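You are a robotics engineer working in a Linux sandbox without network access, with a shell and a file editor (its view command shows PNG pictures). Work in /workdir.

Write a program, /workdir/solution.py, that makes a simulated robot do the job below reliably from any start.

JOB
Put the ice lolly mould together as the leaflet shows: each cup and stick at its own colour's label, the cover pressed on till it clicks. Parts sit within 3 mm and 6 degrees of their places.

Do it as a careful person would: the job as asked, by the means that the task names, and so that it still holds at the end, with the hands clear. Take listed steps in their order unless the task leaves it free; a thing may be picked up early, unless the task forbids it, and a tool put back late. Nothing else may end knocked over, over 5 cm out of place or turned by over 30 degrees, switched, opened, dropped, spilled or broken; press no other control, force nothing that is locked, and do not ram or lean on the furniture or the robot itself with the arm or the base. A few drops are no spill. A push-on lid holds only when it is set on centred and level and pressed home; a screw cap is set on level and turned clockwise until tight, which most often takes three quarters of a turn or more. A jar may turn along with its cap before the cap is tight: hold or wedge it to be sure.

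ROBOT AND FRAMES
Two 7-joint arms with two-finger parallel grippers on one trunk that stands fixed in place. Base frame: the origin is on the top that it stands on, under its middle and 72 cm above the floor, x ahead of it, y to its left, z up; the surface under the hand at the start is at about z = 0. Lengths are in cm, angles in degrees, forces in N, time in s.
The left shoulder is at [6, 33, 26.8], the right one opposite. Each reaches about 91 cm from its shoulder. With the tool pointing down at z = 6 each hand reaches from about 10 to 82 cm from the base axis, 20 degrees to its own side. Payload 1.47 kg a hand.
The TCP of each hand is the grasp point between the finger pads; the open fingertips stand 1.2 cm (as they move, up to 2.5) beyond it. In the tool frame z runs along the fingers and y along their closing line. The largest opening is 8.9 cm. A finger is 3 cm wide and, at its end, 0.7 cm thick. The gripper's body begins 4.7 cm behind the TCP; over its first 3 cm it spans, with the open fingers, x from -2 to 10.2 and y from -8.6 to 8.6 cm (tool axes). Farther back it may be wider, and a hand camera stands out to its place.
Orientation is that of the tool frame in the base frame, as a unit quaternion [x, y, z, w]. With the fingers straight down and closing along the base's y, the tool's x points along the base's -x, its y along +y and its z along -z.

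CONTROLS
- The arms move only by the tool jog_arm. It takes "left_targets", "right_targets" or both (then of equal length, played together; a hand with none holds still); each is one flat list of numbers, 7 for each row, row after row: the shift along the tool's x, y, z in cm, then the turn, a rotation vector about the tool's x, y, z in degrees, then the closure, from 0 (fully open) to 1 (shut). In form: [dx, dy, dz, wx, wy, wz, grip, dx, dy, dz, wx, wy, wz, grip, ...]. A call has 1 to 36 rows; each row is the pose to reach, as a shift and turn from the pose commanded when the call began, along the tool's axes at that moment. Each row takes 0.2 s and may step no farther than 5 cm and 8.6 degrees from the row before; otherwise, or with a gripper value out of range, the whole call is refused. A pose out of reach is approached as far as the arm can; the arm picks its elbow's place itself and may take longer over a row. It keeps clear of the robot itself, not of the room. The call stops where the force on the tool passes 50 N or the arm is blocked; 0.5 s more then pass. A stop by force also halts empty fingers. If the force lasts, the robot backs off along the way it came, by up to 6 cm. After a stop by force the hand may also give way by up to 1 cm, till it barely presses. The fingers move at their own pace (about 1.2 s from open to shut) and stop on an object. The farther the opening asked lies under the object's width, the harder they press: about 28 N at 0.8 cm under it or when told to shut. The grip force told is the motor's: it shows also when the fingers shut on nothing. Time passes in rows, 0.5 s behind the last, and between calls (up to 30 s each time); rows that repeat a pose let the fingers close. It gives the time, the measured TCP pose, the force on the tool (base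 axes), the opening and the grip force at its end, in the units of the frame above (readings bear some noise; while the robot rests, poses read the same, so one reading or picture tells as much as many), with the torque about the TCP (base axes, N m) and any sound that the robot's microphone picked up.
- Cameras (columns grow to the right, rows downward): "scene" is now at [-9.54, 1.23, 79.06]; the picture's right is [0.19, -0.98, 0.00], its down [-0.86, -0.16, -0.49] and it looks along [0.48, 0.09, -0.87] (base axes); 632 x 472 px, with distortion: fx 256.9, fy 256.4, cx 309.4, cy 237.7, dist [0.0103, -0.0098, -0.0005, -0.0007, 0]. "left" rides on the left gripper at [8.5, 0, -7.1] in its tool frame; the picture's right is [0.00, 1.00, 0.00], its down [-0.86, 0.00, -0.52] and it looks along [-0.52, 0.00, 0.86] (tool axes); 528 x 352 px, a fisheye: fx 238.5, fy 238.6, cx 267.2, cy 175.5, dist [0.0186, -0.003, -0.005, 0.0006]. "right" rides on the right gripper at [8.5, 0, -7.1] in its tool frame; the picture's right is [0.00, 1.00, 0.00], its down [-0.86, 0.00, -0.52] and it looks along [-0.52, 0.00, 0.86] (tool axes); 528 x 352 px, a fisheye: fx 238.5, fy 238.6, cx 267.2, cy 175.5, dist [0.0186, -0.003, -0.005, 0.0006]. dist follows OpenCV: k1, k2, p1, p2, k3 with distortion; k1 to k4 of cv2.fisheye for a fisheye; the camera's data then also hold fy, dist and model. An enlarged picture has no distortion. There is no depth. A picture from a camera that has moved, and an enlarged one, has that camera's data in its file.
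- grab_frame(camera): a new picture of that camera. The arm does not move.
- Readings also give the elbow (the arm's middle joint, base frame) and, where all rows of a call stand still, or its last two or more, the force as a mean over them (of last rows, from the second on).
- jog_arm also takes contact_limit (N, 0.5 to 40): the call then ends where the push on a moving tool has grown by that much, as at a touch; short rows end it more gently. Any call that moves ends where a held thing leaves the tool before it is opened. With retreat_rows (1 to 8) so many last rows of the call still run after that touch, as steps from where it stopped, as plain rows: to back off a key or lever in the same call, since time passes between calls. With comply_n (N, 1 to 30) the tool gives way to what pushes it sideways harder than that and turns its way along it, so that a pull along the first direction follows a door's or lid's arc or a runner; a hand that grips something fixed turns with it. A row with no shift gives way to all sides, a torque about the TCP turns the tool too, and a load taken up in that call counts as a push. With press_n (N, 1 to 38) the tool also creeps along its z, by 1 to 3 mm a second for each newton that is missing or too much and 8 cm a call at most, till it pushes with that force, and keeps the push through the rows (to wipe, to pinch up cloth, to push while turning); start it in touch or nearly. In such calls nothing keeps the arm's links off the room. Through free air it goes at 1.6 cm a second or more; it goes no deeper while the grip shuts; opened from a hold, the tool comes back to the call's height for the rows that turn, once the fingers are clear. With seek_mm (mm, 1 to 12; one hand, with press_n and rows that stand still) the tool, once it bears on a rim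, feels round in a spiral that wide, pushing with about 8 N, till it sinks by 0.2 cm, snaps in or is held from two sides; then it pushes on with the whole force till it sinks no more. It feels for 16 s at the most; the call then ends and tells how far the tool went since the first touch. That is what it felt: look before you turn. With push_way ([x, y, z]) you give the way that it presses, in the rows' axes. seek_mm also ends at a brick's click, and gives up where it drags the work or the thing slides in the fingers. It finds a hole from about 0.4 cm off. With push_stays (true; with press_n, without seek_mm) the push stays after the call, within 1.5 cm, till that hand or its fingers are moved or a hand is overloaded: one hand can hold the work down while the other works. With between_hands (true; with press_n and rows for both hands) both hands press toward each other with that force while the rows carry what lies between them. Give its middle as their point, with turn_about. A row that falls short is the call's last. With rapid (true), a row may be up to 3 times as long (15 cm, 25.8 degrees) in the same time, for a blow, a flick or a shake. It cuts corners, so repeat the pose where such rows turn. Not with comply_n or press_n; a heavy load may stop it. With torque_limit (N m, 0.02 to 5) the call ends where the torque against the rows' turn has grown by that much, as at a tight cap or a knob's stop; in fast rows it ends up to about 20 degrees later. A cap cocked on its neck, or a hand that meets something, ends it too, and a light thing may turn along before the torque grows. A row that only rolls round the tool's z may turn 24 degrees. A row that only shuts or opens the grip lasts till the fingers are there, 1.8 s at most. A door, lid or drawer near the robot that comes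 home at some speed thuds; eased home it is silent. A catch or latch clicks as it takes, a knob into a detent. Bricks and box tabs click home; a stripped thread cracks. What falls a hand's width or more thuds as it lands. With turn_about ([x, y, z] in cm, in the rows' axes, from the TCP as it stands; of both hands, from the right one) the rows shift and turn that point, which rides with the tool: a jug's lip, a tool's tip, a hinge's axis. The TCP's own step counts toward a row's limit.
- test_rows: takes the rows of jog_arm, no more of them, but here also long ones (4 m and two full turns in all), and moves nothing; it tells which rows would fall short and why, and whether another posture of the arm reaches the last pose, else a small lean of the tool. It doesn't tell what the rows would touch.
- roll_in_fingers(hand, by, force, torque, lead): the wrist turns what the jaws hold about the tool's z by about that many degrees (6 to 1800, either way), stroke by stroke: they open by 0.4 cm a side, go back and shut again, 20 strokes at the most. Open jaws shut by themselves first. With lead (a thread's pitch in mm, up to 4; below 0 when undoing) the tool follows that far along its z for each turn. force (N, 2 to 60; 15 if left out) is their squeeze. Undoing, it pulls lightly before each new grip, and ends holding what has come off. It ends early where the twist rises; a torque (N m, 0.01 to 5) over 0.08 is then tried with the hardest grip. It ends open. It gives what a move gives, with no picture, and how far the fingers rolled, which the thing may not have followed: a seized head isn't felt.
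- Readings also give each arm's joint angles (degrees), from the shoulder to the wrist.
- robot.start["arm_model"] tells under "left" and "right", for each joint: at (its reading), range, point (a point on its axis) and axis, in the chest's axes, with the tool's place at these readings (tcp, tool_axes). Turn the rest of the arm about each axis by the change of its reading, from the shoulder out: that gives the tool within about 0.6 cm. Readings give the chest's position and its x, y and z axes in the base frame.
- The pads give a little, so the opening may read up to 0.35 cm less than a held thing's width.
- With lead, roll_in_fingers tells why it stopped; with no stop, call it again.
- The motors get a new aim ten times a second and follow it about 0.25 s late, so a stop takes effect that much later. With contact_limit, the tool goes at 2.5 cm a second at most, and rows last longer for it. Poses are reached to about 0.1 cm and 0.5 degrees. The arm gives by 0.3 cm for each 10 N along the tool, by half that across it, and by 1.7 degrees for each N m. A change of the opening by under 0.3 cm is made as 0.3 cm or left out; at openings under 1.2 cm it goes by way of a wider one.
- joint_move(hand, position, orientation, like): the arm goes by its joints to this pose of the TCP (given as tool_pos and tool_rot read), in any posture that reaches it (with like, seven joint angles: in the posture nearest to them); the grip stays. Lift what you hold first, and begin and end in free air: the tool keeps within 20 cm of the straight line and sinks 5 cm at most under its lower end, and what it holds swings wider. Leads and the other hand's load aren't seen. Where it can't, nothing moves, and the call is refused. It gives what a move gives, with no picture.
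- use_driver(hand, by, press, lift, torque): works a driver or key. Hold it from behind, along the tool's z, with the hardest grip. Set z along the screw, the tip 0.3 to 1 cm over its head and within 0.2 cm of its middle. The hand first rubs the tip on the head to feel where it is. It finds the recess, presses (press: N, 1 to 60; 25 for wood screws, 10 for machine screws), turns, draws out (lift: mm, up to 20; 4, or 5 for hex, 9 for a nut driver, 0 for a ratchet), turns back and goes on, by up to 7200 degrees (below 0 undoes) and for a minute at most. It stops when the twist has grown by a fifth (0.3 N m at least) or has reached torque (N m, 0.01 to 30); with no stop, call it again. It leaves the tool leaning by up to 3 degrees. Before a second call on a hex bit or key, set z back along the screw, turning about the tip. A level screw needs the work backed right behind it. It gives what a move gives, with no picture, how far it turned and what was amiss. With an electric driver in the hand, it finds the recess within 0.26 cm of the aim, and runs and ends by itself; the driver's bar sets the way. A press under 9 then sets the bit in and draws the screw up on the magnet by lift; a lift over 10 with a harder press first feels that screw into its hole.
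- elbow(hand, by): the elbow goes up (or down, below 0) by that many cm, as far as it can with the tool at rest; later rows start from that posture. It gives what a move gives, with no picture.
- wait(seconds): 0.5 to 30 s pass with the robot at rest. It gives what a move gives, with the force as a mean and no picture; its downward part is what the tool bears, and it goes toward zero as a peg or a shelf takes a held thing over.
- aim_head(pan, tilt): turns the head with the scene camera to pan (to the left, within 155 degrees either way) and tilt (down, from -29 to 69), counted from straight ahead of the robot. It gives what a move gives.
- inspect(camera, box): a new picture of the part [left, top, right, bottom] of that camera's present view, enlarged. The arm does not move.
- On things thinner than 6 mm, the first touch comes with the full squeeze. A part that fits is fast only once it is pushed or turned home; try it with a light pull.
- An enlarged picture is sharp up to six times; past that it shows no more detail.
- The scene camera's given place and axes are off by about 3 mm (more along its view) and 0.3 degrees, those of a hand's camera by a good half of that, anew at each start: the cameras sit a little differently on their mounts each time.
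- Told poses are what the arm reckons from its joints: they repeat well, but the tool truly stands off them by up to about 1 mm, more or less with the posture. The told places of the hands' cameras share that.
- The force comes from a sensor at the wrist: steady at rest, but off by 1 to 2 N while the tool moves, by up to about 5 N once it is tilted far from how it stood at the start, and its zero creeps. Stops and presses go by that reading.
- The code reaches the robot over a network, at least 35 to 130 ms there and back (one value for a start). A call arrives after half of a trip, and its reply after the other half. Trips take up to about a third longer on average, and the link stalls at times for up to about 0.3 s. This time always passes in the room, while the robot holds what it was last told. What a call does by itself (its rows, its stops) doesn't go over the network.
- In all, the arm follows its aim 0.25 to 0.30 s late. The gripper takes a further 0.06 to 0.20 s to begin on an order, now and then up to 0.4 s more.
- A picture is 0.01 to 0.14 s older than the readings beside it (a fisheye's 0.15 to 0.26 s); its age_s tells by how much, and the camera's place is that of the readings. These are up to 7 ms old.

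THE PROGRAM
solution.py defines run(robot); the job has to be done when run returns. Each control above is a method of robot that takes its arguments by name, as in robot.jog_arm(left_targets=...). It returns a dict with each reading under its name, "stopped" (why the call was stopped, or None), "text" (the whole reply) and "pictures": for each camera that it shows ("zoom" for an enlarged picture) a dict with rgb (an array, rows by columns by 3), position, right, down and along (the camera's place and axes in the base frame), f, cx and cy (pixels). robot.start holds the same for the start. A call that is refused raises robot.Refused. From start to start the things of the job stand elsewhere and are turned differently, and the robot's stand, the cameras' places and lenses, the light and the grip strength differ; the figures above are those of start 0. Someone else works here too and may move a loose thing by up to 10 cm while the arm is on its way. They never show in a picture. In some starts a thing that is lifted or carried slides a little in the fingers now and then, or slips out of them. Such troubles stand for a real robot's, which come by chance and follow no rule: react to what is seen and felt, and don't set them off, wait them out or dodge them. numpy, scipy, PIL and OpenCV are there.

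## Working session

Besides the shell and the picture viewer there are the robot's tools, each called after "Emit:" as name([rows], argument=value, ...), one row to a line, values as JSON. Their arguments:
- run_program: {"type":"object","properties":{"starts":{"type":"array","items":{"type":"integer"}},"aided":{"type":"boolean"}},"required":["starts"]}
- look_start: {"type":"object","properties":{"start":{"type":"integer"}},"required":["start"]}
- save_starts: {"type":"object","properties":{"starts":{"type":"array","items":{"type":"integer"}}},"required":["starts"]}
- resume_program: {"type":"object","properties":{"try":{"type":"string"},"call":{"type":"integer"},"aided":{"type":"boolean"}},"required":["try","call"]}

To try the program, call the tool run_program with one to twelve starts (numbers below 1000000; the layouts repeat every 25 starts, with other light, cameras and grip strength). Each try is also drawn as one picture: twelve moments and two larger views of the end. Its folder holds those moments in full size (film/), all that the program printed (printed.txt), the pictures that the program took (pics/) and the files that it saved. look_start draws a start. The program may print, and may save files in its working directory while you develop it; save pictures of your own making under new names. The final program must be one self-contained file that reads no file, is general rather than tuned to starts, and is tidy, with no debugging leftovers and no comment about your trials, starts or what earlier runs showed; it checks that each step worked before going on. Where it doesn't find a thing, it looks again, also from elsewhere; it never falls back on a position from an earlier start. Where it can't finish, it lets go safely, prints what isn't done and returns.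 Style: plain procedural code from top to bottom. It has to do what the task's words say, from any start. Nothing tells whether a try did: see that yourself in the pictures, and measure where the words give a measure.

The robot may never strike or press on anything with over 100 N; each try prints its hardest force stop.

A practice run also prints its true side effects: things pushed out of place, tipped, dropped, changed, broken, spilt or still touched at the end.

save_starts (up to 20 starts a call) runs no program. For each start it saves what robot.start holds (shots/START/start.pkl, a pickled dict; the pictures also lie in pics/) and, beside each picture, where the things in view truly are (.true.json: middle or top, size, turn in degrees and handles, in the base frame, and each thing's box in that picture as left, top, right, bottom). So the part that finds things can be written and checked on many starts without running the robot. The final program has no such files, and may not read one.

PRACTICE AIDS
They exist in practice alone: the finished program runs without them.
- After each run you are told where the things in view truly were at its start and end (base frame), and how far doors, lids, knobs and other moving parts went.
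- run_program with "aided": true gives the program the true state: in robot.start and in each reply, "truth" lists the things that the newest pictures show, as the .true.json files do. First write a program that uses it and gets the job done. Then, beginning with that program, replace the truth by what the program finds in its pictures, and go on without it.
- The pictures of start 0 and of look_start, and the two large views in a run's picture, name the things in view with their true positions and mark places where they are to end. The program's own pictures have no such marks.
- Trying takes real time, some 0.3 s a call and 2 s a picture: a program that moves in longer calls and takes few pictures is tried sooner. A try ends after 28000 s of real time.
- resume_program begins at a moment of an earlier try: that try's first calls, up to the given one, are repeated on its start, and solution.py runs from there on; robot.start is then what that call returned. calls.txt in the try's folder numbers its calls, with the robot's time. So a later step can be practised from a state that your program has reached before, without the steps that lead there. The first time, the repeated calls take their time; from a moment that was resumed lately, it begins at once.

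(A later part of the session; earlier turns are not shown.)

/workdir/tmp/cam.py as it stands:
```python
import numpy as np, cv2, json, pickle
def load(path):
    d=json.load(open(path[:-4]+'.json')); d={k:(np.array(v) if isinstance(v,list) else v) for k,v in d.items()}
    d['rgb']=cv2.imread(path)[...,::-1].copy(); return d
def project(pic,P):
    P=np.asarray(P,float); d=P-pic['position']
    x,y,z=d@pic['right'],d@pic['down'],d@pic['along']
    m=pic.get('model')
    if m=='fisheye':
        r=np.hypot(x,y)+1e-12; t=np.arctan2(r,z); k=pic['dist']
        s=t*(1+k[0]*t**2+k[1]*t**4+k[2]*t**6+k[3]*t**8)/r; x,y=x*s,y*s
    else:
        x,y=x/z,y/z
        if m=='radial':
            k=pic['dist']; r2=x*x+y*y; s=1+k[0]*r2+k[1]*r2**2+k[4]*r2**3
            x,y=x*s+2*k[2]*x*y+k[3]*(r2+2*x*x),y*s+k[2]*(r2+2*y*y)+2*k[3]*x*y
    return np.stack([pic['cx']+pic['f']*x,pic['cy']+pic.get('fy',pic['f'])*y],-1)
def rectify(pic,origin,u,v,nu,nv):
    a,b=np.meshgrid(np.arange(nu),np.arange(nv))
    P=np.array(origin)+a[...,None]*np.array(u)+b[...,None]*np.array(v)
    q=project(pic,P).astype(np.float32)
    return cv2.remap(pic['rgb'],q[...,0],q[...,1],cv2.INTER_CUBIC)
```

```bash
cd /workdir && cat src/p2_vision.py && cat tmp/dev.py
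```

```text
# ---------------------------------------------------------------- pictures


def project(picture, points):
    """The pixels at which points of the base frame show."""
    offset = np.asarray(points, float) - picture['position']
    x, y, z = (offset @ picture[axis] for axis in ('right', 'down', 'along'))
    k = picture.get('dist')
    if picture.get('model') == 'fisheye':
        radius = np.hypot(x, y) + 1e-9
        angle = np.arctan2(radius, z)
        scale = angle * np.polyval([k[3], k[2], k[1], k[0], 1], angle ** 2) / radius
        x, y = x * scale, y * scale
    else:
        x, y = x / np.maximum(z, 0.1), y / np.maximum(z, 0.1)
        if k is not None:
            r2 = np.minimum(x * x + y * y, 3.0)
            scale = np.polyval([k[4], k[1], k[0], 1], r2)
            x, y = (x * scale + 2 * k[2] * x * y + k[3] * (r2 + 2 * x * x),
                    y * scale + 2 * k[3] * x * y + k[2] * (r2 + 2 * y * y))
    return np.stack([picture['cx'] + picture['f'] * x, picture['cy'] + picture.get('fy', picture['f']) * y], -1)


def in_frame(picture, pixels, margin=2):
    rows, columns = picture['rgb'].shape[:2]
    inside = ((pixels >= margin) & (pixels <= [columns - 1 - margin, rows - 1 - margin])).all(-1)
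    if picture.get('model') == 'fisheye':
        inside &= np.linalg.norm(pixels - [picture['cx'], picture['cy']], axis=-1) < 0.48 * columns - margin
    return inside


def read(image, pixels):
    """The image's values at a two-dimensional array of pixels."""
    pixels = np.clip(pixels, -1e4, 1e4).astype(np.float32)
    return cv2.remap(image, pixels[..., 0], pixels[..., 1], cv2.INTER_LINEAR)


def ramp(values, zero, one):
    return np.clip((values - zero) / (one - zero), 0, 1)


def tint(picture, name):
    """A map of how well each pixel matches a colour; it is kept with the picture."""
    if name not in picture:
        rgb = cv2.GaussianBlur(picture['rgb'].astype(np.float32), (0, 0), 0.8)
        hue, saturation, value = cv2.split(cv2.cvtColor(rgb + 3, cv2.COLOR_RGB2HSV))
        red, green, blue = cv2.split(np.log(rgb + 8))
        if name in HUES:
            (first, low, high, last), (pale, rich) = HUES[name]
            picture[name] = (ramp(hue, first, low) * ramp(hue, last, high)
                             * ramp(saturation, pale, rich) * ramp(value, 10, 22))
        else:
            picture[name] = {'dark': ramp(value, 90, 40), 'light': blue, 'red': red - green,
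                             'grey': 2 * (green - red) + 0.5 * blue, 'wood': 2 * (green - blue)}[name]
    return picture[name]


HUES = {'yellow': ((34, 41, 60, 68), (0.35, 0.6)), 'purple': ((235, 255, 310, 335), (0.15, 0.35)),
        'green': ((62, 78, 125, 145), (0.2, 0.4)), 'orange': ((8, 15, 29, 36), (0.52, 0.78))}

# ---------------------------------------------------------------- fitting a shape to its edges


def screened(eye, points, things, short=0.35):
    """Which lines of sight meet one of the (shape, pose) things at least `short` before their points."""
    hidden = np.zeros(len(points), bool)
    for shape, pose in things:
        back = inverse(pose)
        origin = carry(back, eye)
        rays = carry(back, points) - origin
        end = 1 - short / np.linalg.norm(rays, axis=1)
        for body in shape['solids']:
            normals, offsets = body['planes'][:, :3], body['planes'][:, 3]
            rate = rays @ normals.T + 1e-12
            meet = -(normals @ origin + offsets) / rate
            enter, leave = np.where(rate < 0, meet, 0).max(1), np.where(rate > 0, meet, np.inf).min(1)
            hidden |= enter < np.minimum(leave, end)
    return hidden


def edge_points(picture, shape, pose, others):
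    """Points on the shape's visible edges, in its own frame, each with its outward direction."""
    eye = carry(inverse(pose), picture['position'])
    lines = [(loop, False) for loop in shape['loops'] if eye[2] > loop[0, 2]]
    for body in shape['solids']:
        rays = body['points'] - eye
        toward = (rays / np.linalg.norm(rays, axis=1, keepdims=True)).mean(0)
        flat = rays @ np.linalg.svd(toward[None])[2][1:].T / (rays @ toward)[:, None]
        lines.append((body['points'][cv2.convexHull(flat.astype(np.float32), returnPoints=False).ravel()], True))
    points, outward, is_rim = [], [], []
    for line, rim in lines:
        steps = np.roll(line, -1, 0) - line
        pixels = project(picture, carry(pose, line))
        lengths = np.minimum(np.linalg.norm(np.roll(pixels, -1, 0) - pixels, axis=1), 600) + 1e-6
        marks = np.arange(2, lengths.sum(), np.clip(lengths.sum() / 40, 2.5, 7))
        index = np.searchsorted(np.cumsum(lengths), marks)
        share = 1 - (np.cumsum(lengths)[index] - marks) / lengths[index]
        on_line = line[index] + share[:, None] * steps[index]
        across = np.cross(steps[index], on_line - eye)
        across /= np.linalg.norm(across, axis=1, keepdims=True) + 1e-12
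        points.append(on_line)
        outward.append(across * np.sign((across * (on_line - line.mean(0))).sum(1, keepdims=True)))
        is_rim.append(np.full(len(marks), rim))
    points, outward, is_rim = np.vstack(points), np.vstack(outward), np.concatenate(is_rim)
    world, beside = carry(pose, points), carry(pose, points + 0.08 * outward)
    keep = in_frame(picture, project(picture, world), 4)
    keep &= ~np.where(is_rim, screened(picture['position'], beside, [(shape, pose)], -1e3),
                      screened(picture['position'], world, [(shape, pose)], 0.5))
    for side in (-0.12, 0.12):
        keep &= ~screened(picture['position'], carry(pose, points + side * outward), others)
    return points[keep], outward[keep]


def edge_offsets(picture, pixels, normals, window, colour):
    """How far along its normal the likeliest edge lies from each pixel, and how clear it is."""
    steps = np.arange(-int(2.5 * window) - 4, int(2.5 * window) + 5)
    sideways = normals[:, ::-1] * [1.5, -1.5]
    lanes = [pixels[:, None] + k * sideways[:, None] + steps[:, None] * normals[:, None] for k in (-1, 0, 1)]
    rgb = picture['rgb'].astype(np.float32)
    blur = max(0.8, window / 6)
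    profile = cv2.GaussianBlur(sum(read(rgb, lane) for lane in lanes) / 3, (2 * int(3 * blur) + 1, 1), blur)
    strength = np.linalg.norm(np.gradient(profile, axis=1), axis=2) * blur
    clear = strength / (strength + 5)
    if colour:
        match, gap = sum(read(tint(picture, colour), lane) for lane in lanes) / 3, int(2.5 + blur)
        clear *= ramp(np.roll(match, gap, 1) - np.roll(match, -gap, 1), 0.05, 0.5)
    clear *= (strength >= np.roll(strength, 1, 1)) & (strength > np.roll(strength, -1, 1))
    best = 3 + np.argmax((clear * np.exp(-0.5 * (steps / window) ** 2))[:, 3:-3], 1)
    rows = np.arange(len(pixels))
    before, peak, after = (strength[rows, best + k] for k in (-1, 0, 1))
    fraction = np.clip(0.5 * (after - before) / (2 * peak - before - after + 1e-6), -0.5, 0.5)
    return steps[best] + fraction, clear[rows, best]


def fit(picture, shape, pose, frame, spread, colour=None, others=(), reach=0.6):
    """Moves a shape onto its edges in the picture.

    It may shift along and turn about the axes of `frame` by about the six values of `spread`, and the edges
    are sought `reach` far. Gives the new pose and the share of its visible edges that were found.
    """
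    scale = picture['f'] / np.linalg.norm(pose[:3, 3] - picture['position'])
    stiffness = np.diag(1 / np.square(spread))
    change, moved, found = np.zeros(6), pose, 0.0
    for window in np.geomspace(max(reach * scale, 3), 1.6, 6):
        points, outward = edge_points(picture, shape, moved, others)
        if len(points) < 15:
            return pose, 0.0
        for _ in range(3):
            world = carry(moved, points)
            pixels = project(picture, world)
            rates = np.stack([project(picture, world + 0.01 * axis) - pixels for axis in np.eye(3)], 2) / 0.01
            normals = np.einsum('nij,nj->ni', rates, outward @ moved[:3, :3].T)
            normals /= np.linalg.norm(normals, axis=1, keepdims=True) + 1e-9
            offsets, clear = edge_offsets(picture, pixels, normals, window, colour)
            pull = np.einsum('ni,nij->nj', normals, rates)
            lever = world - carry(frame, change[:3])
            rows = np.hstack([pull @ frame[:3, :3], np.radians(np.cross(lever, pull)) @ frame[:3, :3]])
            step = np.zeros(6)
            for _ in range(3):
                weights = clear / (1 + ((offsets - rows @ step) / (0.6 * window)) ** 2) * 40 / window / len(points)
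                step = np.linalg.solve(rows.T * weights @ rows + stiffness,
                                       rows.T * weights @ offsets - stiffness @ change)
            change += step
            moved = frame @ shift(*change[:3]) @ turn(*change[3:]) @ inverse(frame) @ pose
        found = np.mean((np.abs(offsets - rows @ step) < 1.0 + 0.025 * scale) & (clear > 0.3))
    return moved, float(found)


def fit_resting(picture, shape, pose, colour=None, others=(), reach=0.6, height=0.1):
    """Fits a thing that rests on something level: it may slide and turn about the vertical."""
    return fit(picture, shape, pose, shift(*pose[:3, 3]), [3, 3, height, 0.15, 0.15, 20], colour, others, reach)
import sys,json,pickle,glob,time,os
sys.path.insert(0,'/workdir/tmp')
for f in sorted(glob.glob('/workdir/src/p[0-9]*.py')): exec(compile(open(f).read(),f,'exec'))
from cam import load, rectify
def truth_things(s):
    T={}
    for c in ['scene','left','right']:
        for t in json.load(open(f'/workdir/shots/{s}/pics/000_{c}.true.json'))['things']: T[t['name']]=t
    return true_poses(T.values())
def true_poses(things):
    out={}
    for t in things:
        w=t['name'].split(); kind=w[-1]; name=(w[0]+' '+kind) if kind in('cup','stick') else kind
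        out[name]=shift(*t['centre'])@turn(z=t['yaw'])@turn(y=-t['tilt'])@shift(z=-t['size'][2]/2)
        if t['tilt']==0: out[name][2,3]=t['foot_top_z'][0]
    return out
def start_of(s): return pickle.load(open(f'/workdir/shots/{s}/start.pkl','rb'))
def draw_hulls(im,pic,shape,pose,col=(0,255,255),k=1):
    for s in shape['solids']:
        px=(project(pic,carry(pose,s['points']))+.5)*k-.5
        cv2.polylines(im,[np.round(cv2.convexHull(px.astype(np.float32))*16).astype(np.int32)],True,col,1,cv2.LINE_AA,4)
    for l in shape['loops']:
        cv2.polylines(im,[np.round(((project(pic,carry(pose,l))+.5)*k-.5)*16).astype(np.int32)],True,col,1,cv2.LINE_AA,4)
def montage(ims,n,out='/workdir/tmp/a.png'):
    h=max(i.shape[0] for i in ims); w=max(i.shape[1] for i in ims); o=[]
    for i in ims:
        c=np.zeros((h,w,3),np.uint8); c[:i.shape[0],:i.shape[1]]=i; o.append(c)
    while len(o)%n: o.append(o[0]*0)
    cv2.imwrite(out,np.vstack([np.hstack(o[i:i+n]) for i in range(0,len(o),n)])[...,::-1])
def show_fit(pic,shape,pose,colour=None,others=(),k=1):
    im=cv2.resize(pic['rgb'],None,fx=k,fy=k,interpolation=cv2.INTER_CUBIC)
    pts,out=edge_points(pic,shape,pose,others)
    if len(pts)==0: return im
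    px=project(pic,carry(pose,pts)); n=project(pic,carry(pose,pts+.01*out))-px; n/=np.linalg.norm(n,axis=1,keepdims=True)
    off,cl=edge_offsets(pic,px,n,3,colour)
    for p,o,c,nn in zip(px,off,cl,n):
        col=(0,255,255) if abs(o)<1.5 and c>.3 else (255,0,0) if c>.3 else (0,0,255)
        cv2.circle(im,tuple(np.round(((p+.5)*k-.5)*16).astype(int)),16,col,-1,cv2.LINE_AA,4)
    return im
def tool_of(pic):
    R=np.stack([pic['right'],pic['down'],pic['along']],1); C=np.array([[0,1,0],[-.8557,0,-.5175],[-.5175,0,.8557]]).T
    T=np.eye(4); T[:3,:3]=R@C.T; T[:3,3]=pic['position']-T[:3,:3]@[8.5,0,-7.1]; return T
def desc(p): return f'{np.round(p[:3,3],2)} yaw {heading(p[:3,0]):.2f} tilt {slope(p[:3,2]):.2f}'
```

```bash
cd /workdir && cat tmp/kin.py && cat tmp/x2.py && cat tmp/summ.py && cat tmp/meas.py && cat solution.py | head -60
```

```text
def turn_matrices(axis, degrees):
    a = np.radians(degrees)[:, None, None]
    k = np.cross(np.eye(3), axis)
    return np.eye(3) + np.sin(a) * k + (1 - np.cos(a)) * (k @ k)
def load_arm(start, hand):
    m = start['arm_model'][hand]
    chest, axes = np.array(start['chest position']), np.array(start['chest axes'])
    arm = {'at': np.array(m['at']), 'range': np.array(m['range']), 'point': np.array(m['point']) @ axes + chest, 'axis': np.array(m['axis']) @ axes}
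    arm['axis'] /= np.linalg.norm(arm['axis'], axis=1, keepdims=True)
    arm['tcp'] = np.array(start[hand+'_tool_pos']); arm['rot'] = Rot.from_quat(start[hand+'_tool_rot']).as_matrix()
    return arm
def links(arm, q):
    R, t = np.tile(np.eye(3), (len(q), 1, 1)), np.zeros((len(q), 3)); Rs, ts = [], []
    for j in range(7):
        T = turn_matrices(arm['axis'][j], q[:, j] - arm['at'][j])
        t = t + np.einsum('nij,nj->ni', R, arm['point'][j] - T @ arm['point'][j]); R = R @ T
        Rs.append(R); ts.append(t)
    return np.stack(Rs, 1), np.stack(ts, 1)
def tool(arm, q):
    R, t = links(arm, q)
    return R[:, 6] @ arm['tcp'] + t[:, 6], R[:, 6] @ arm['rot']
def ik(arm, q, p, Rt, steps=40):
    q = np.array(q, float)
    for _ in range(steps):
        R, t = links(arm, q)
        tip = R[:, 6] @ arm['tcp'] + t[:, 6]
        e = np.hstack([(p - tip) / 30, Rot.from_matrix(Rt @ (R[:, 6] @ arm['rot']).transpose(0, 2, 1)).as_rotvec()])
        ax = np.einsum('njab,jb->nja', R, arm['axis']); pt = np.einsum('njab,jb->nja', R, arm['point']) + t
        J = np.concatenate([np.cross(ax, tip[:, None] - pt) / 30, ax], 2)
        d = (J @ np.linalg.solve(J.transpose(0, 2, 1) @ J + 1e-3 * np.eye(6), e[..., None]))[..., 0]
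        d /= np.maximum(1, np.abs(d).max(1, keepdims=True) / .5)
        q = np.clip(q + np.degrees(d), arm['range'][:, 0] + 3, arm['range'][:, 1] - 3)
    return q, np.abs(e).max(1) < 2e-3
import numpy as np, cv2, pickle
from scipy.spatial.transform import Rotation as Rot
S = {}
def note(r):
    S['r'] = r
    return r
def pose(h):
    r = S['r']
    return np.array(r[h+'_tool_pos'], float), Rot.from_quat(r[h+'_tool_rot']).as_matrix()
def down(yaw, tilt=0):
    # yaw: direction the camera looks to (base); tilt: fingers lean towards that direction
    return Rot.from_euler('z', yaw, degrees=True).as_matrix() @ Rot.from_euler('y', -tilt, degrees=True).as_matrix() @ np.diag([-1., 1, -1])
def move(robot, h, p, R, grip, step=4.0, turn=8.0, hold=0, **kw):
    p0, R0 = S.get('cmd'+h) or pose(h)
    d = R0.T @ (np.array(p, float) - p0); w = Rot.from_matrix(R0.T @ R).as_rotvec(degrees=True)
    n = int(max(1, np.ceil(np.linalg.norm(d)/step), np.ceil(np.linalg.norm(w)/turn)))
    rows = [[*(d*i/n), *(w*i/n), grip] for i in range(1, n+1)] + [[*d, *w, grip]]*hold
    r = note(robot.jog_arm(**{h+'_targets': [float(v) for row in rows for v in row]}, **kw))
    S['cmd'+h] = (np.array(p, float), R) if not r['stopped'] else None
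    q, Q = pose(h)
    print('move', h, np.round(p, 2), 'err', np.round(q-p, 2), np.round(Rot.from_matrix(Q@R.T).as_rotvec(degrees=True), 2), 'F', r[h+'_wrist_force'], 'w', r[h+'_grip_width'], r[h+'_gripper_force'], r['stopped'], r[h+'_joint angles'], 't', r['time_s'])
    return r
CAMP = np.array([8.5, 0, -7.1]); CAMZ = np.array([-.52, 0, .855])
def view(robot, h, target, yaw, tilt, dist, grip=0, half=(60, 40), up=0):
    R = down(yaw, tilt)
    a = np.radians(31.2 - up)
    p = np.array(target) - R @ np.array([-np.sin(a), 0, np.cos(a)])*dist - R @ CAMP
    move(robot, h, p, R, grip)
    v = 175.5 - 238.5*np.radians(up)
    r = robot.inspect(camera=h, box=[267-half[0], int(v-half[1]), 267+half[0], int(v+half[1])])
    print(r['text'])
    return r
def truth(r):
    return {t['name']: t for t in r['truth']} if isinstance(r['truth'], list) else r['truth']
def turn_matrices(axis, degrees):
    a = np.radians(degrees)[:, None, None]
    k = np.cross(np.eye(3), axis)
    return np.eye(3) + np.sin(a) * k + (1 - np.cos(a)) * (k @ k)
def load_arm(start, hand):
    m = start['arm_model'][hand]
    chest, axes = np.array(start['chest position']), np.array(start['chest axes'])
    arm = {'at': np.array(m['at']), 'range': np.array(m['range']), 'point': np.array(m['point']) @ axes + chest, 'axis': np.array(m['axis']) @ axes}
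    arm['axis'] /= np.linalg.norm(arm['axis'], axis=1, keepdims=True)
    arm['tcp'] = np.array(start[hand+'_tool_pos']); arm['rot'] = Rot.from_quat(start[hand+'_tool_rot']).as_matrix()
    return arm
def links(arm, q):
    R, t = np.tile(np.eye(3), (len(q), 1, 1)), np.zeros((len(q), 3)); Rs, ts = [], []
    for j in range(7):
        T = turn_matrices(arm['axis'][j], q[:, j] - arm['at'][j])
        t = t + np.einsum('nij,nj->ni', R, arm['point'][j] - T @ arm['point'][j]); R = R @ T
        Rs.append(R); ts.append(t)
    return np.stack(Rs, 1), np.stack(ts, 1)
def tool(arm, q):
    R, t = links(arm, q)
    return R[:, 6] @ arm['tcp'] + t[:, 6], R[:, 6] @ arm['rot']
def ik(arm, q, p, Rt, steps=40):
    q = np.array(q, float)
    for _ in range(steps):
        R, t = links(arm, q)
        tip = R[:, 6] @ arm['tcp'] + t[:, 6]
        e = np.hstack([(p - tip) / 30, Rot.from_matrix(Rt @ (R[:, 6] @ arm['rot']).transpose(0, 2, 1)).as_rotvec()])
        ax = np.einsum('njab,jb->nja', R, arm['axis']); pt = np.einsum('njab,jb->nja', R, arm['point']) + t
        J = np.concatenate([np.cross(ax, tip[:, None] - pt) / 30, ax], 2)
        d = (J @ np.linalg.solve(J.transpose(0, 2, 1) @ J + 1e-3 * np.eye(6), e[..., None]))[..., 0]
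        d /= np.maximum(1, np.abs(d).max(1, keepdims=True) / .5)
        q = np.clip(q + np.degrees(d), arm['range'][:, 0] + 3, arm['range'][:, 1] - 3)
    return q, np.abs(e).max(1) < 2e-3
def jm(robot,h,p,R,seed=None):
    arm=S['arm'+h]
    if seed is None:
        az=np.degrees(np.arctan2(p[1]-arm['point'][0][1],p[0]-6))*(1 if h=='right' else -1)
        seed=[[az,-10,0,120,0,70,j] for j in (-150,-75,0,75,150)]
    q,ok=ik(arm,np.array(seed,float).reshape(-1,7),np.array(p),R)
    cost=np.abs(q-np.array(seed).reshape(-1,7))[:,:6].sum(1)+1e4*~ok; q=q[np.argmin(cost)]
    try:
        r=note(robot.joint_move(hand=h,position=[float(v) for v in p],orientation=[float(v) for v in Rot.from_matrix(R).as_quat()],like=[float(v) for v in q]))
    except robot.Refused as e:
        print('refused',e,np.round(q),ok); return
    S['cmd'+h]=(np.array(p,float),R)
    a,A=pose(h); qq=np.array(r[h+'_joint angles']); f,F=tool(arm,qq[None])
    print('jm',h,np.round(p,1),'like',np.round(q),'dq',np.round(qq-q,1),'err',np.round(a-p,2),np.round(Rot.from_matrix(A@R.T).as_rotvec(degrees=True),2),'fk',np.round(f[0]-a,2),r['stopped'],r['time_s'])
    return r
def view(robot,h,target,yaw,tilt,dist,half=50,up=0):
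    R=down(yaw,tilt); a=np.radians(31.2-up)
    p=np.array(target)-R@np.array([-np.sin(a),0,np.cos(a)])*dist-R@CAMP
    if jm(robot,h,p,R):
        v=int(175.5-238.5*np.radians(up))
        r=robot.inspect(camera=h,box=[267-half,v-half,267+half,v+half]); print(r['text'])
def T(name):
    t=truth(S['r']).get(name); print('   truth',t); return t
def extra(r):
    print('   ',[l for l in r['text'].split('\n') if not l.startswith(('left_','right_','chest','head','time'))])
def zoom(robot,h,u,v,half): return robot.inspect(camera=h,box=[u-half,v-half,u+half,v+half])
import json,pickle,glob
from PIL import Image
for s in range(25):
    try: T={}
    except: pass
    for c in ['scene','left','right']:
        try:
            for t in json.load(open(f'shots/{s}/pics/000_{c}.true.json'))['things']: T[t['name']]=t
        except Exception as e: pass
    if not T: continue
    d=pickle.load(open(f'shots/{s}/start.pkl','rb'))
    print('start',s,d['left_tool_pos'],d['right_tool_pos'],d['head pan, tilt'],d['chest position'], d['pictures']['scene']['position'])
    for n in sorted(T,key=lambda n:n.split()[-1]): t=T[n]; print('   ',n,t['centre'],t['size'],t['yaw'],t['tilt'])
import sys; sys.path.insert(0,'tmp')
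from cam import *
def grid(im,x0,y0,s):
    im=im.copy()
    for x in range(int(np.ceil(x0)),int(x0+im.shape[1]/s)+1):
        u=int(round((x-x0)*s)); cv2.line(im,(u,0),(u,im.shape[0]),(0,200,255),1) if x%2==0 else None; cv2.putText(im,str(x),(u+1,10),0,.35,(0,0,255),1)
    for y in range(int(np.ceil(y0)),int(y0+im.shape[0]/s)+1):
        v=int(round((y-y0)*s)); cv2.line(im,(0,v),(im.shape[1],v),(0,200,255),1) if y%2==0 else None; cv2.putText(im,str(y),(0,v-1),0,.35,(0,0,255),1)
    return im
def plane(path,o,u,v,x0,x1,y0,y1,s=50):
    pic=load(path); u=np.array(u,float); v=np.array(v,float)
    return grid(rectify(pic,np.array(o)+u*x0+v*y0,u/s,v/s,int((x1-x0)*s),int((y1-y0)*s)),x0,y0,s)
if __name__=='__main__':
    a=np.radians(-15); ax=[np.cos(a),np.sin(a),0]; ay=np.array([-np.sin(a),np.cos(a),0]); o=np.array([39.6,9.4,0])
    P='runs/005_start0/pics/'
    ims=[plane(P+'002_zoom.png',o+[0,0,7],ax,ay,-14,14,-5,5),plane(P+'007_zoom.png',o-3.4*ay,ax,[0,0,-1],-14,14,-8.5,1.5)]
    a=np.radians(-85); ax=[np.cos(a),np.sin(a),0]; ay=np.array([-np.sin(a),np.cos(a),0]); o=np.array([49.4,-14.1,0])
    ims.append(plane(P+'049_zoom.png',o+[0,0,5.8],ax,ay,-14,14,-5,4))
    cv2.imwrite('tmp/a.png',np.vstack(ims)[...,::-1])
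    P='runs/009_start1/pics/'
    ims=[plane(P+'100_zoom.png',[28,7.4,25],[1,0,0],[0,0,1],-4,4,-10,4,60),plane(P+'102_zoom.png',[28,7.4,25],[1,0,0],[0,0,1],-13,8,-4,24,30)]
    cv2.imwrite('tmp/b.png',np.hstack(ims)[...,::-1])
import numpy as np, cv2, pickle
from scipy.spatial.transform import Rotation as Rot
S = {}
def note(r):
    S['r'] = r
    return r
def pose(h):
    r = S['r']
    return np.array(r[h+'_tool_pos'], float), Rot.from_quat(r[h+'_tool_rot']).as_matrix()
def down(yaw, tilt=0):
    # yaw: direction the camera looks to (base); tilt: fingers lean towards that direction
    return Rot.from_euler('z', yaw, degrees=True).as_matrix() @ Rot.from_euler('y', -tilt, degrees=True).as_matrix() @ np.diag([-1., 1, -1])
def move(robot, h, p, R, grip, step=4.0, turn=8.0, hold=0, **kw):
    p0, R0 = S.get('cmd'+h) or pose(h)
    d = R0.T @ (np.array(p, float) - p0); w = Rot.from_matrix(R0.T @ R).as_rotvec(degrees=True)
    n = int(max(1, np.ceil(np.linalg.norm(d)/step), np.ceil(np.linalg.norm(w)/turn)))
    rows = [[*(d*i/n), *(w*i/n), grip] for i in range(1, n+1)] + [[*d, *w, grip]]*hold
    r = note(robot.jog_arm(**{h+'_targets': [float(v) for row in rows for v in row]}, **kw))
    S['cmd'+h] = (np.array(p, float), R) if not r['stopped'] else None
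    q, Q = pose(h)
    print('move', h, np.round(p, 2), 'err', np.round(q-p, 2), np.round(Rot.from_matrix(Q@R.T).as_rotvec(degrees=True), 2), 'F', r[h+'_wrist_force'], 'w', r[h+'_grip_width'], r[h+'_gripper_force'], r['stopped'], r[h+'_joint angles'], 't', r['time_s'])
    return r
CAMP = np.array([8.5, 0, -7.1]); CAMZ = np.array([-.52, 0, .855])
def view(robot, h, target, yaw, tilt, dist, grip=0, half=(60, 40), up=0):
    R = down(yaw, tilt)
    a = np.radians(31.2 - up)
    p = np.array(target) - R @ np.array([-np.sin(a), 0, np.cos(a)])*dist - R @ CAMP
    move(robot, h, p, R, grip)
    v = 175.5 - 238.5*np.radians(up)
    r = robot.inspect(camera=h, box=[267-half[0], int(v-half[1]), 267+half[0], int(v+half[1])])
    print(r['text'])
    return r
def truth(r):
    return {t['name']: t for t in r['truth']} if isinstance(r['truth'], list) else r['truth']
def turn_matrices(axis, degrees):
    a = np.radians(degrees)[:, None, None]
    k = np.cross(np.eye(3), axis)
    return np.eye(3) + np.sin(a) * k + (1 - np.cos(a)) * (k @ k)
def load_arm(start, hand):
    m = start['arm_model'][hand]
    chest, axes = np.array(start['chest position']), np.array(start['chest axes'])
    arm = {'at': np.array(m['at']), 'range': np.array(m['range']), 'point': np.array(m['point']) @ axes + chest, 'axis': np.array(m['axis']) @ axes}
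    arm['axis'] /= np.linalg.norm(arm['axis'], axis=1, keepdims=True)
    arm['tcp'] = np.array(start[hand+'_tool_pos']); arm['rot'] = Rot.from_quat(start[hand+'_tool_rot']).as_matrix()
    return arm
def links(arm, q):
    R, t = np.tile(np.eye(3), (len(q), 1, 1)), np.zeros((len(q), 3)); Rs, ts = [], []
    for j in range(7):
        T = turn_matrices(arm['axis'][j], q[:, j] - arm['at'][j])
        t = t + np.einsum('nij,nj->ni', R, arm['point'][j] - T @ arm['point'][j]); R = R @ T
        Rs.append(R); ts.append(t)
    return np.stack(Rs, 1), np.stack(ts, 1)
def tool(arm, q):
    R, t = links(arm, q)
    return R[:, 6] @ arm['tcp'] + t[:, 6], R[:, 6] @ arm['rot']
def ik(arm, q, p, Rt, steps=40):
    q = np.array(q, float)
    for _ in range(steps):
        R, t = links(arm, q)
        tip = R[:, 6] @ arm['tcp'] + t[:, 6]
```

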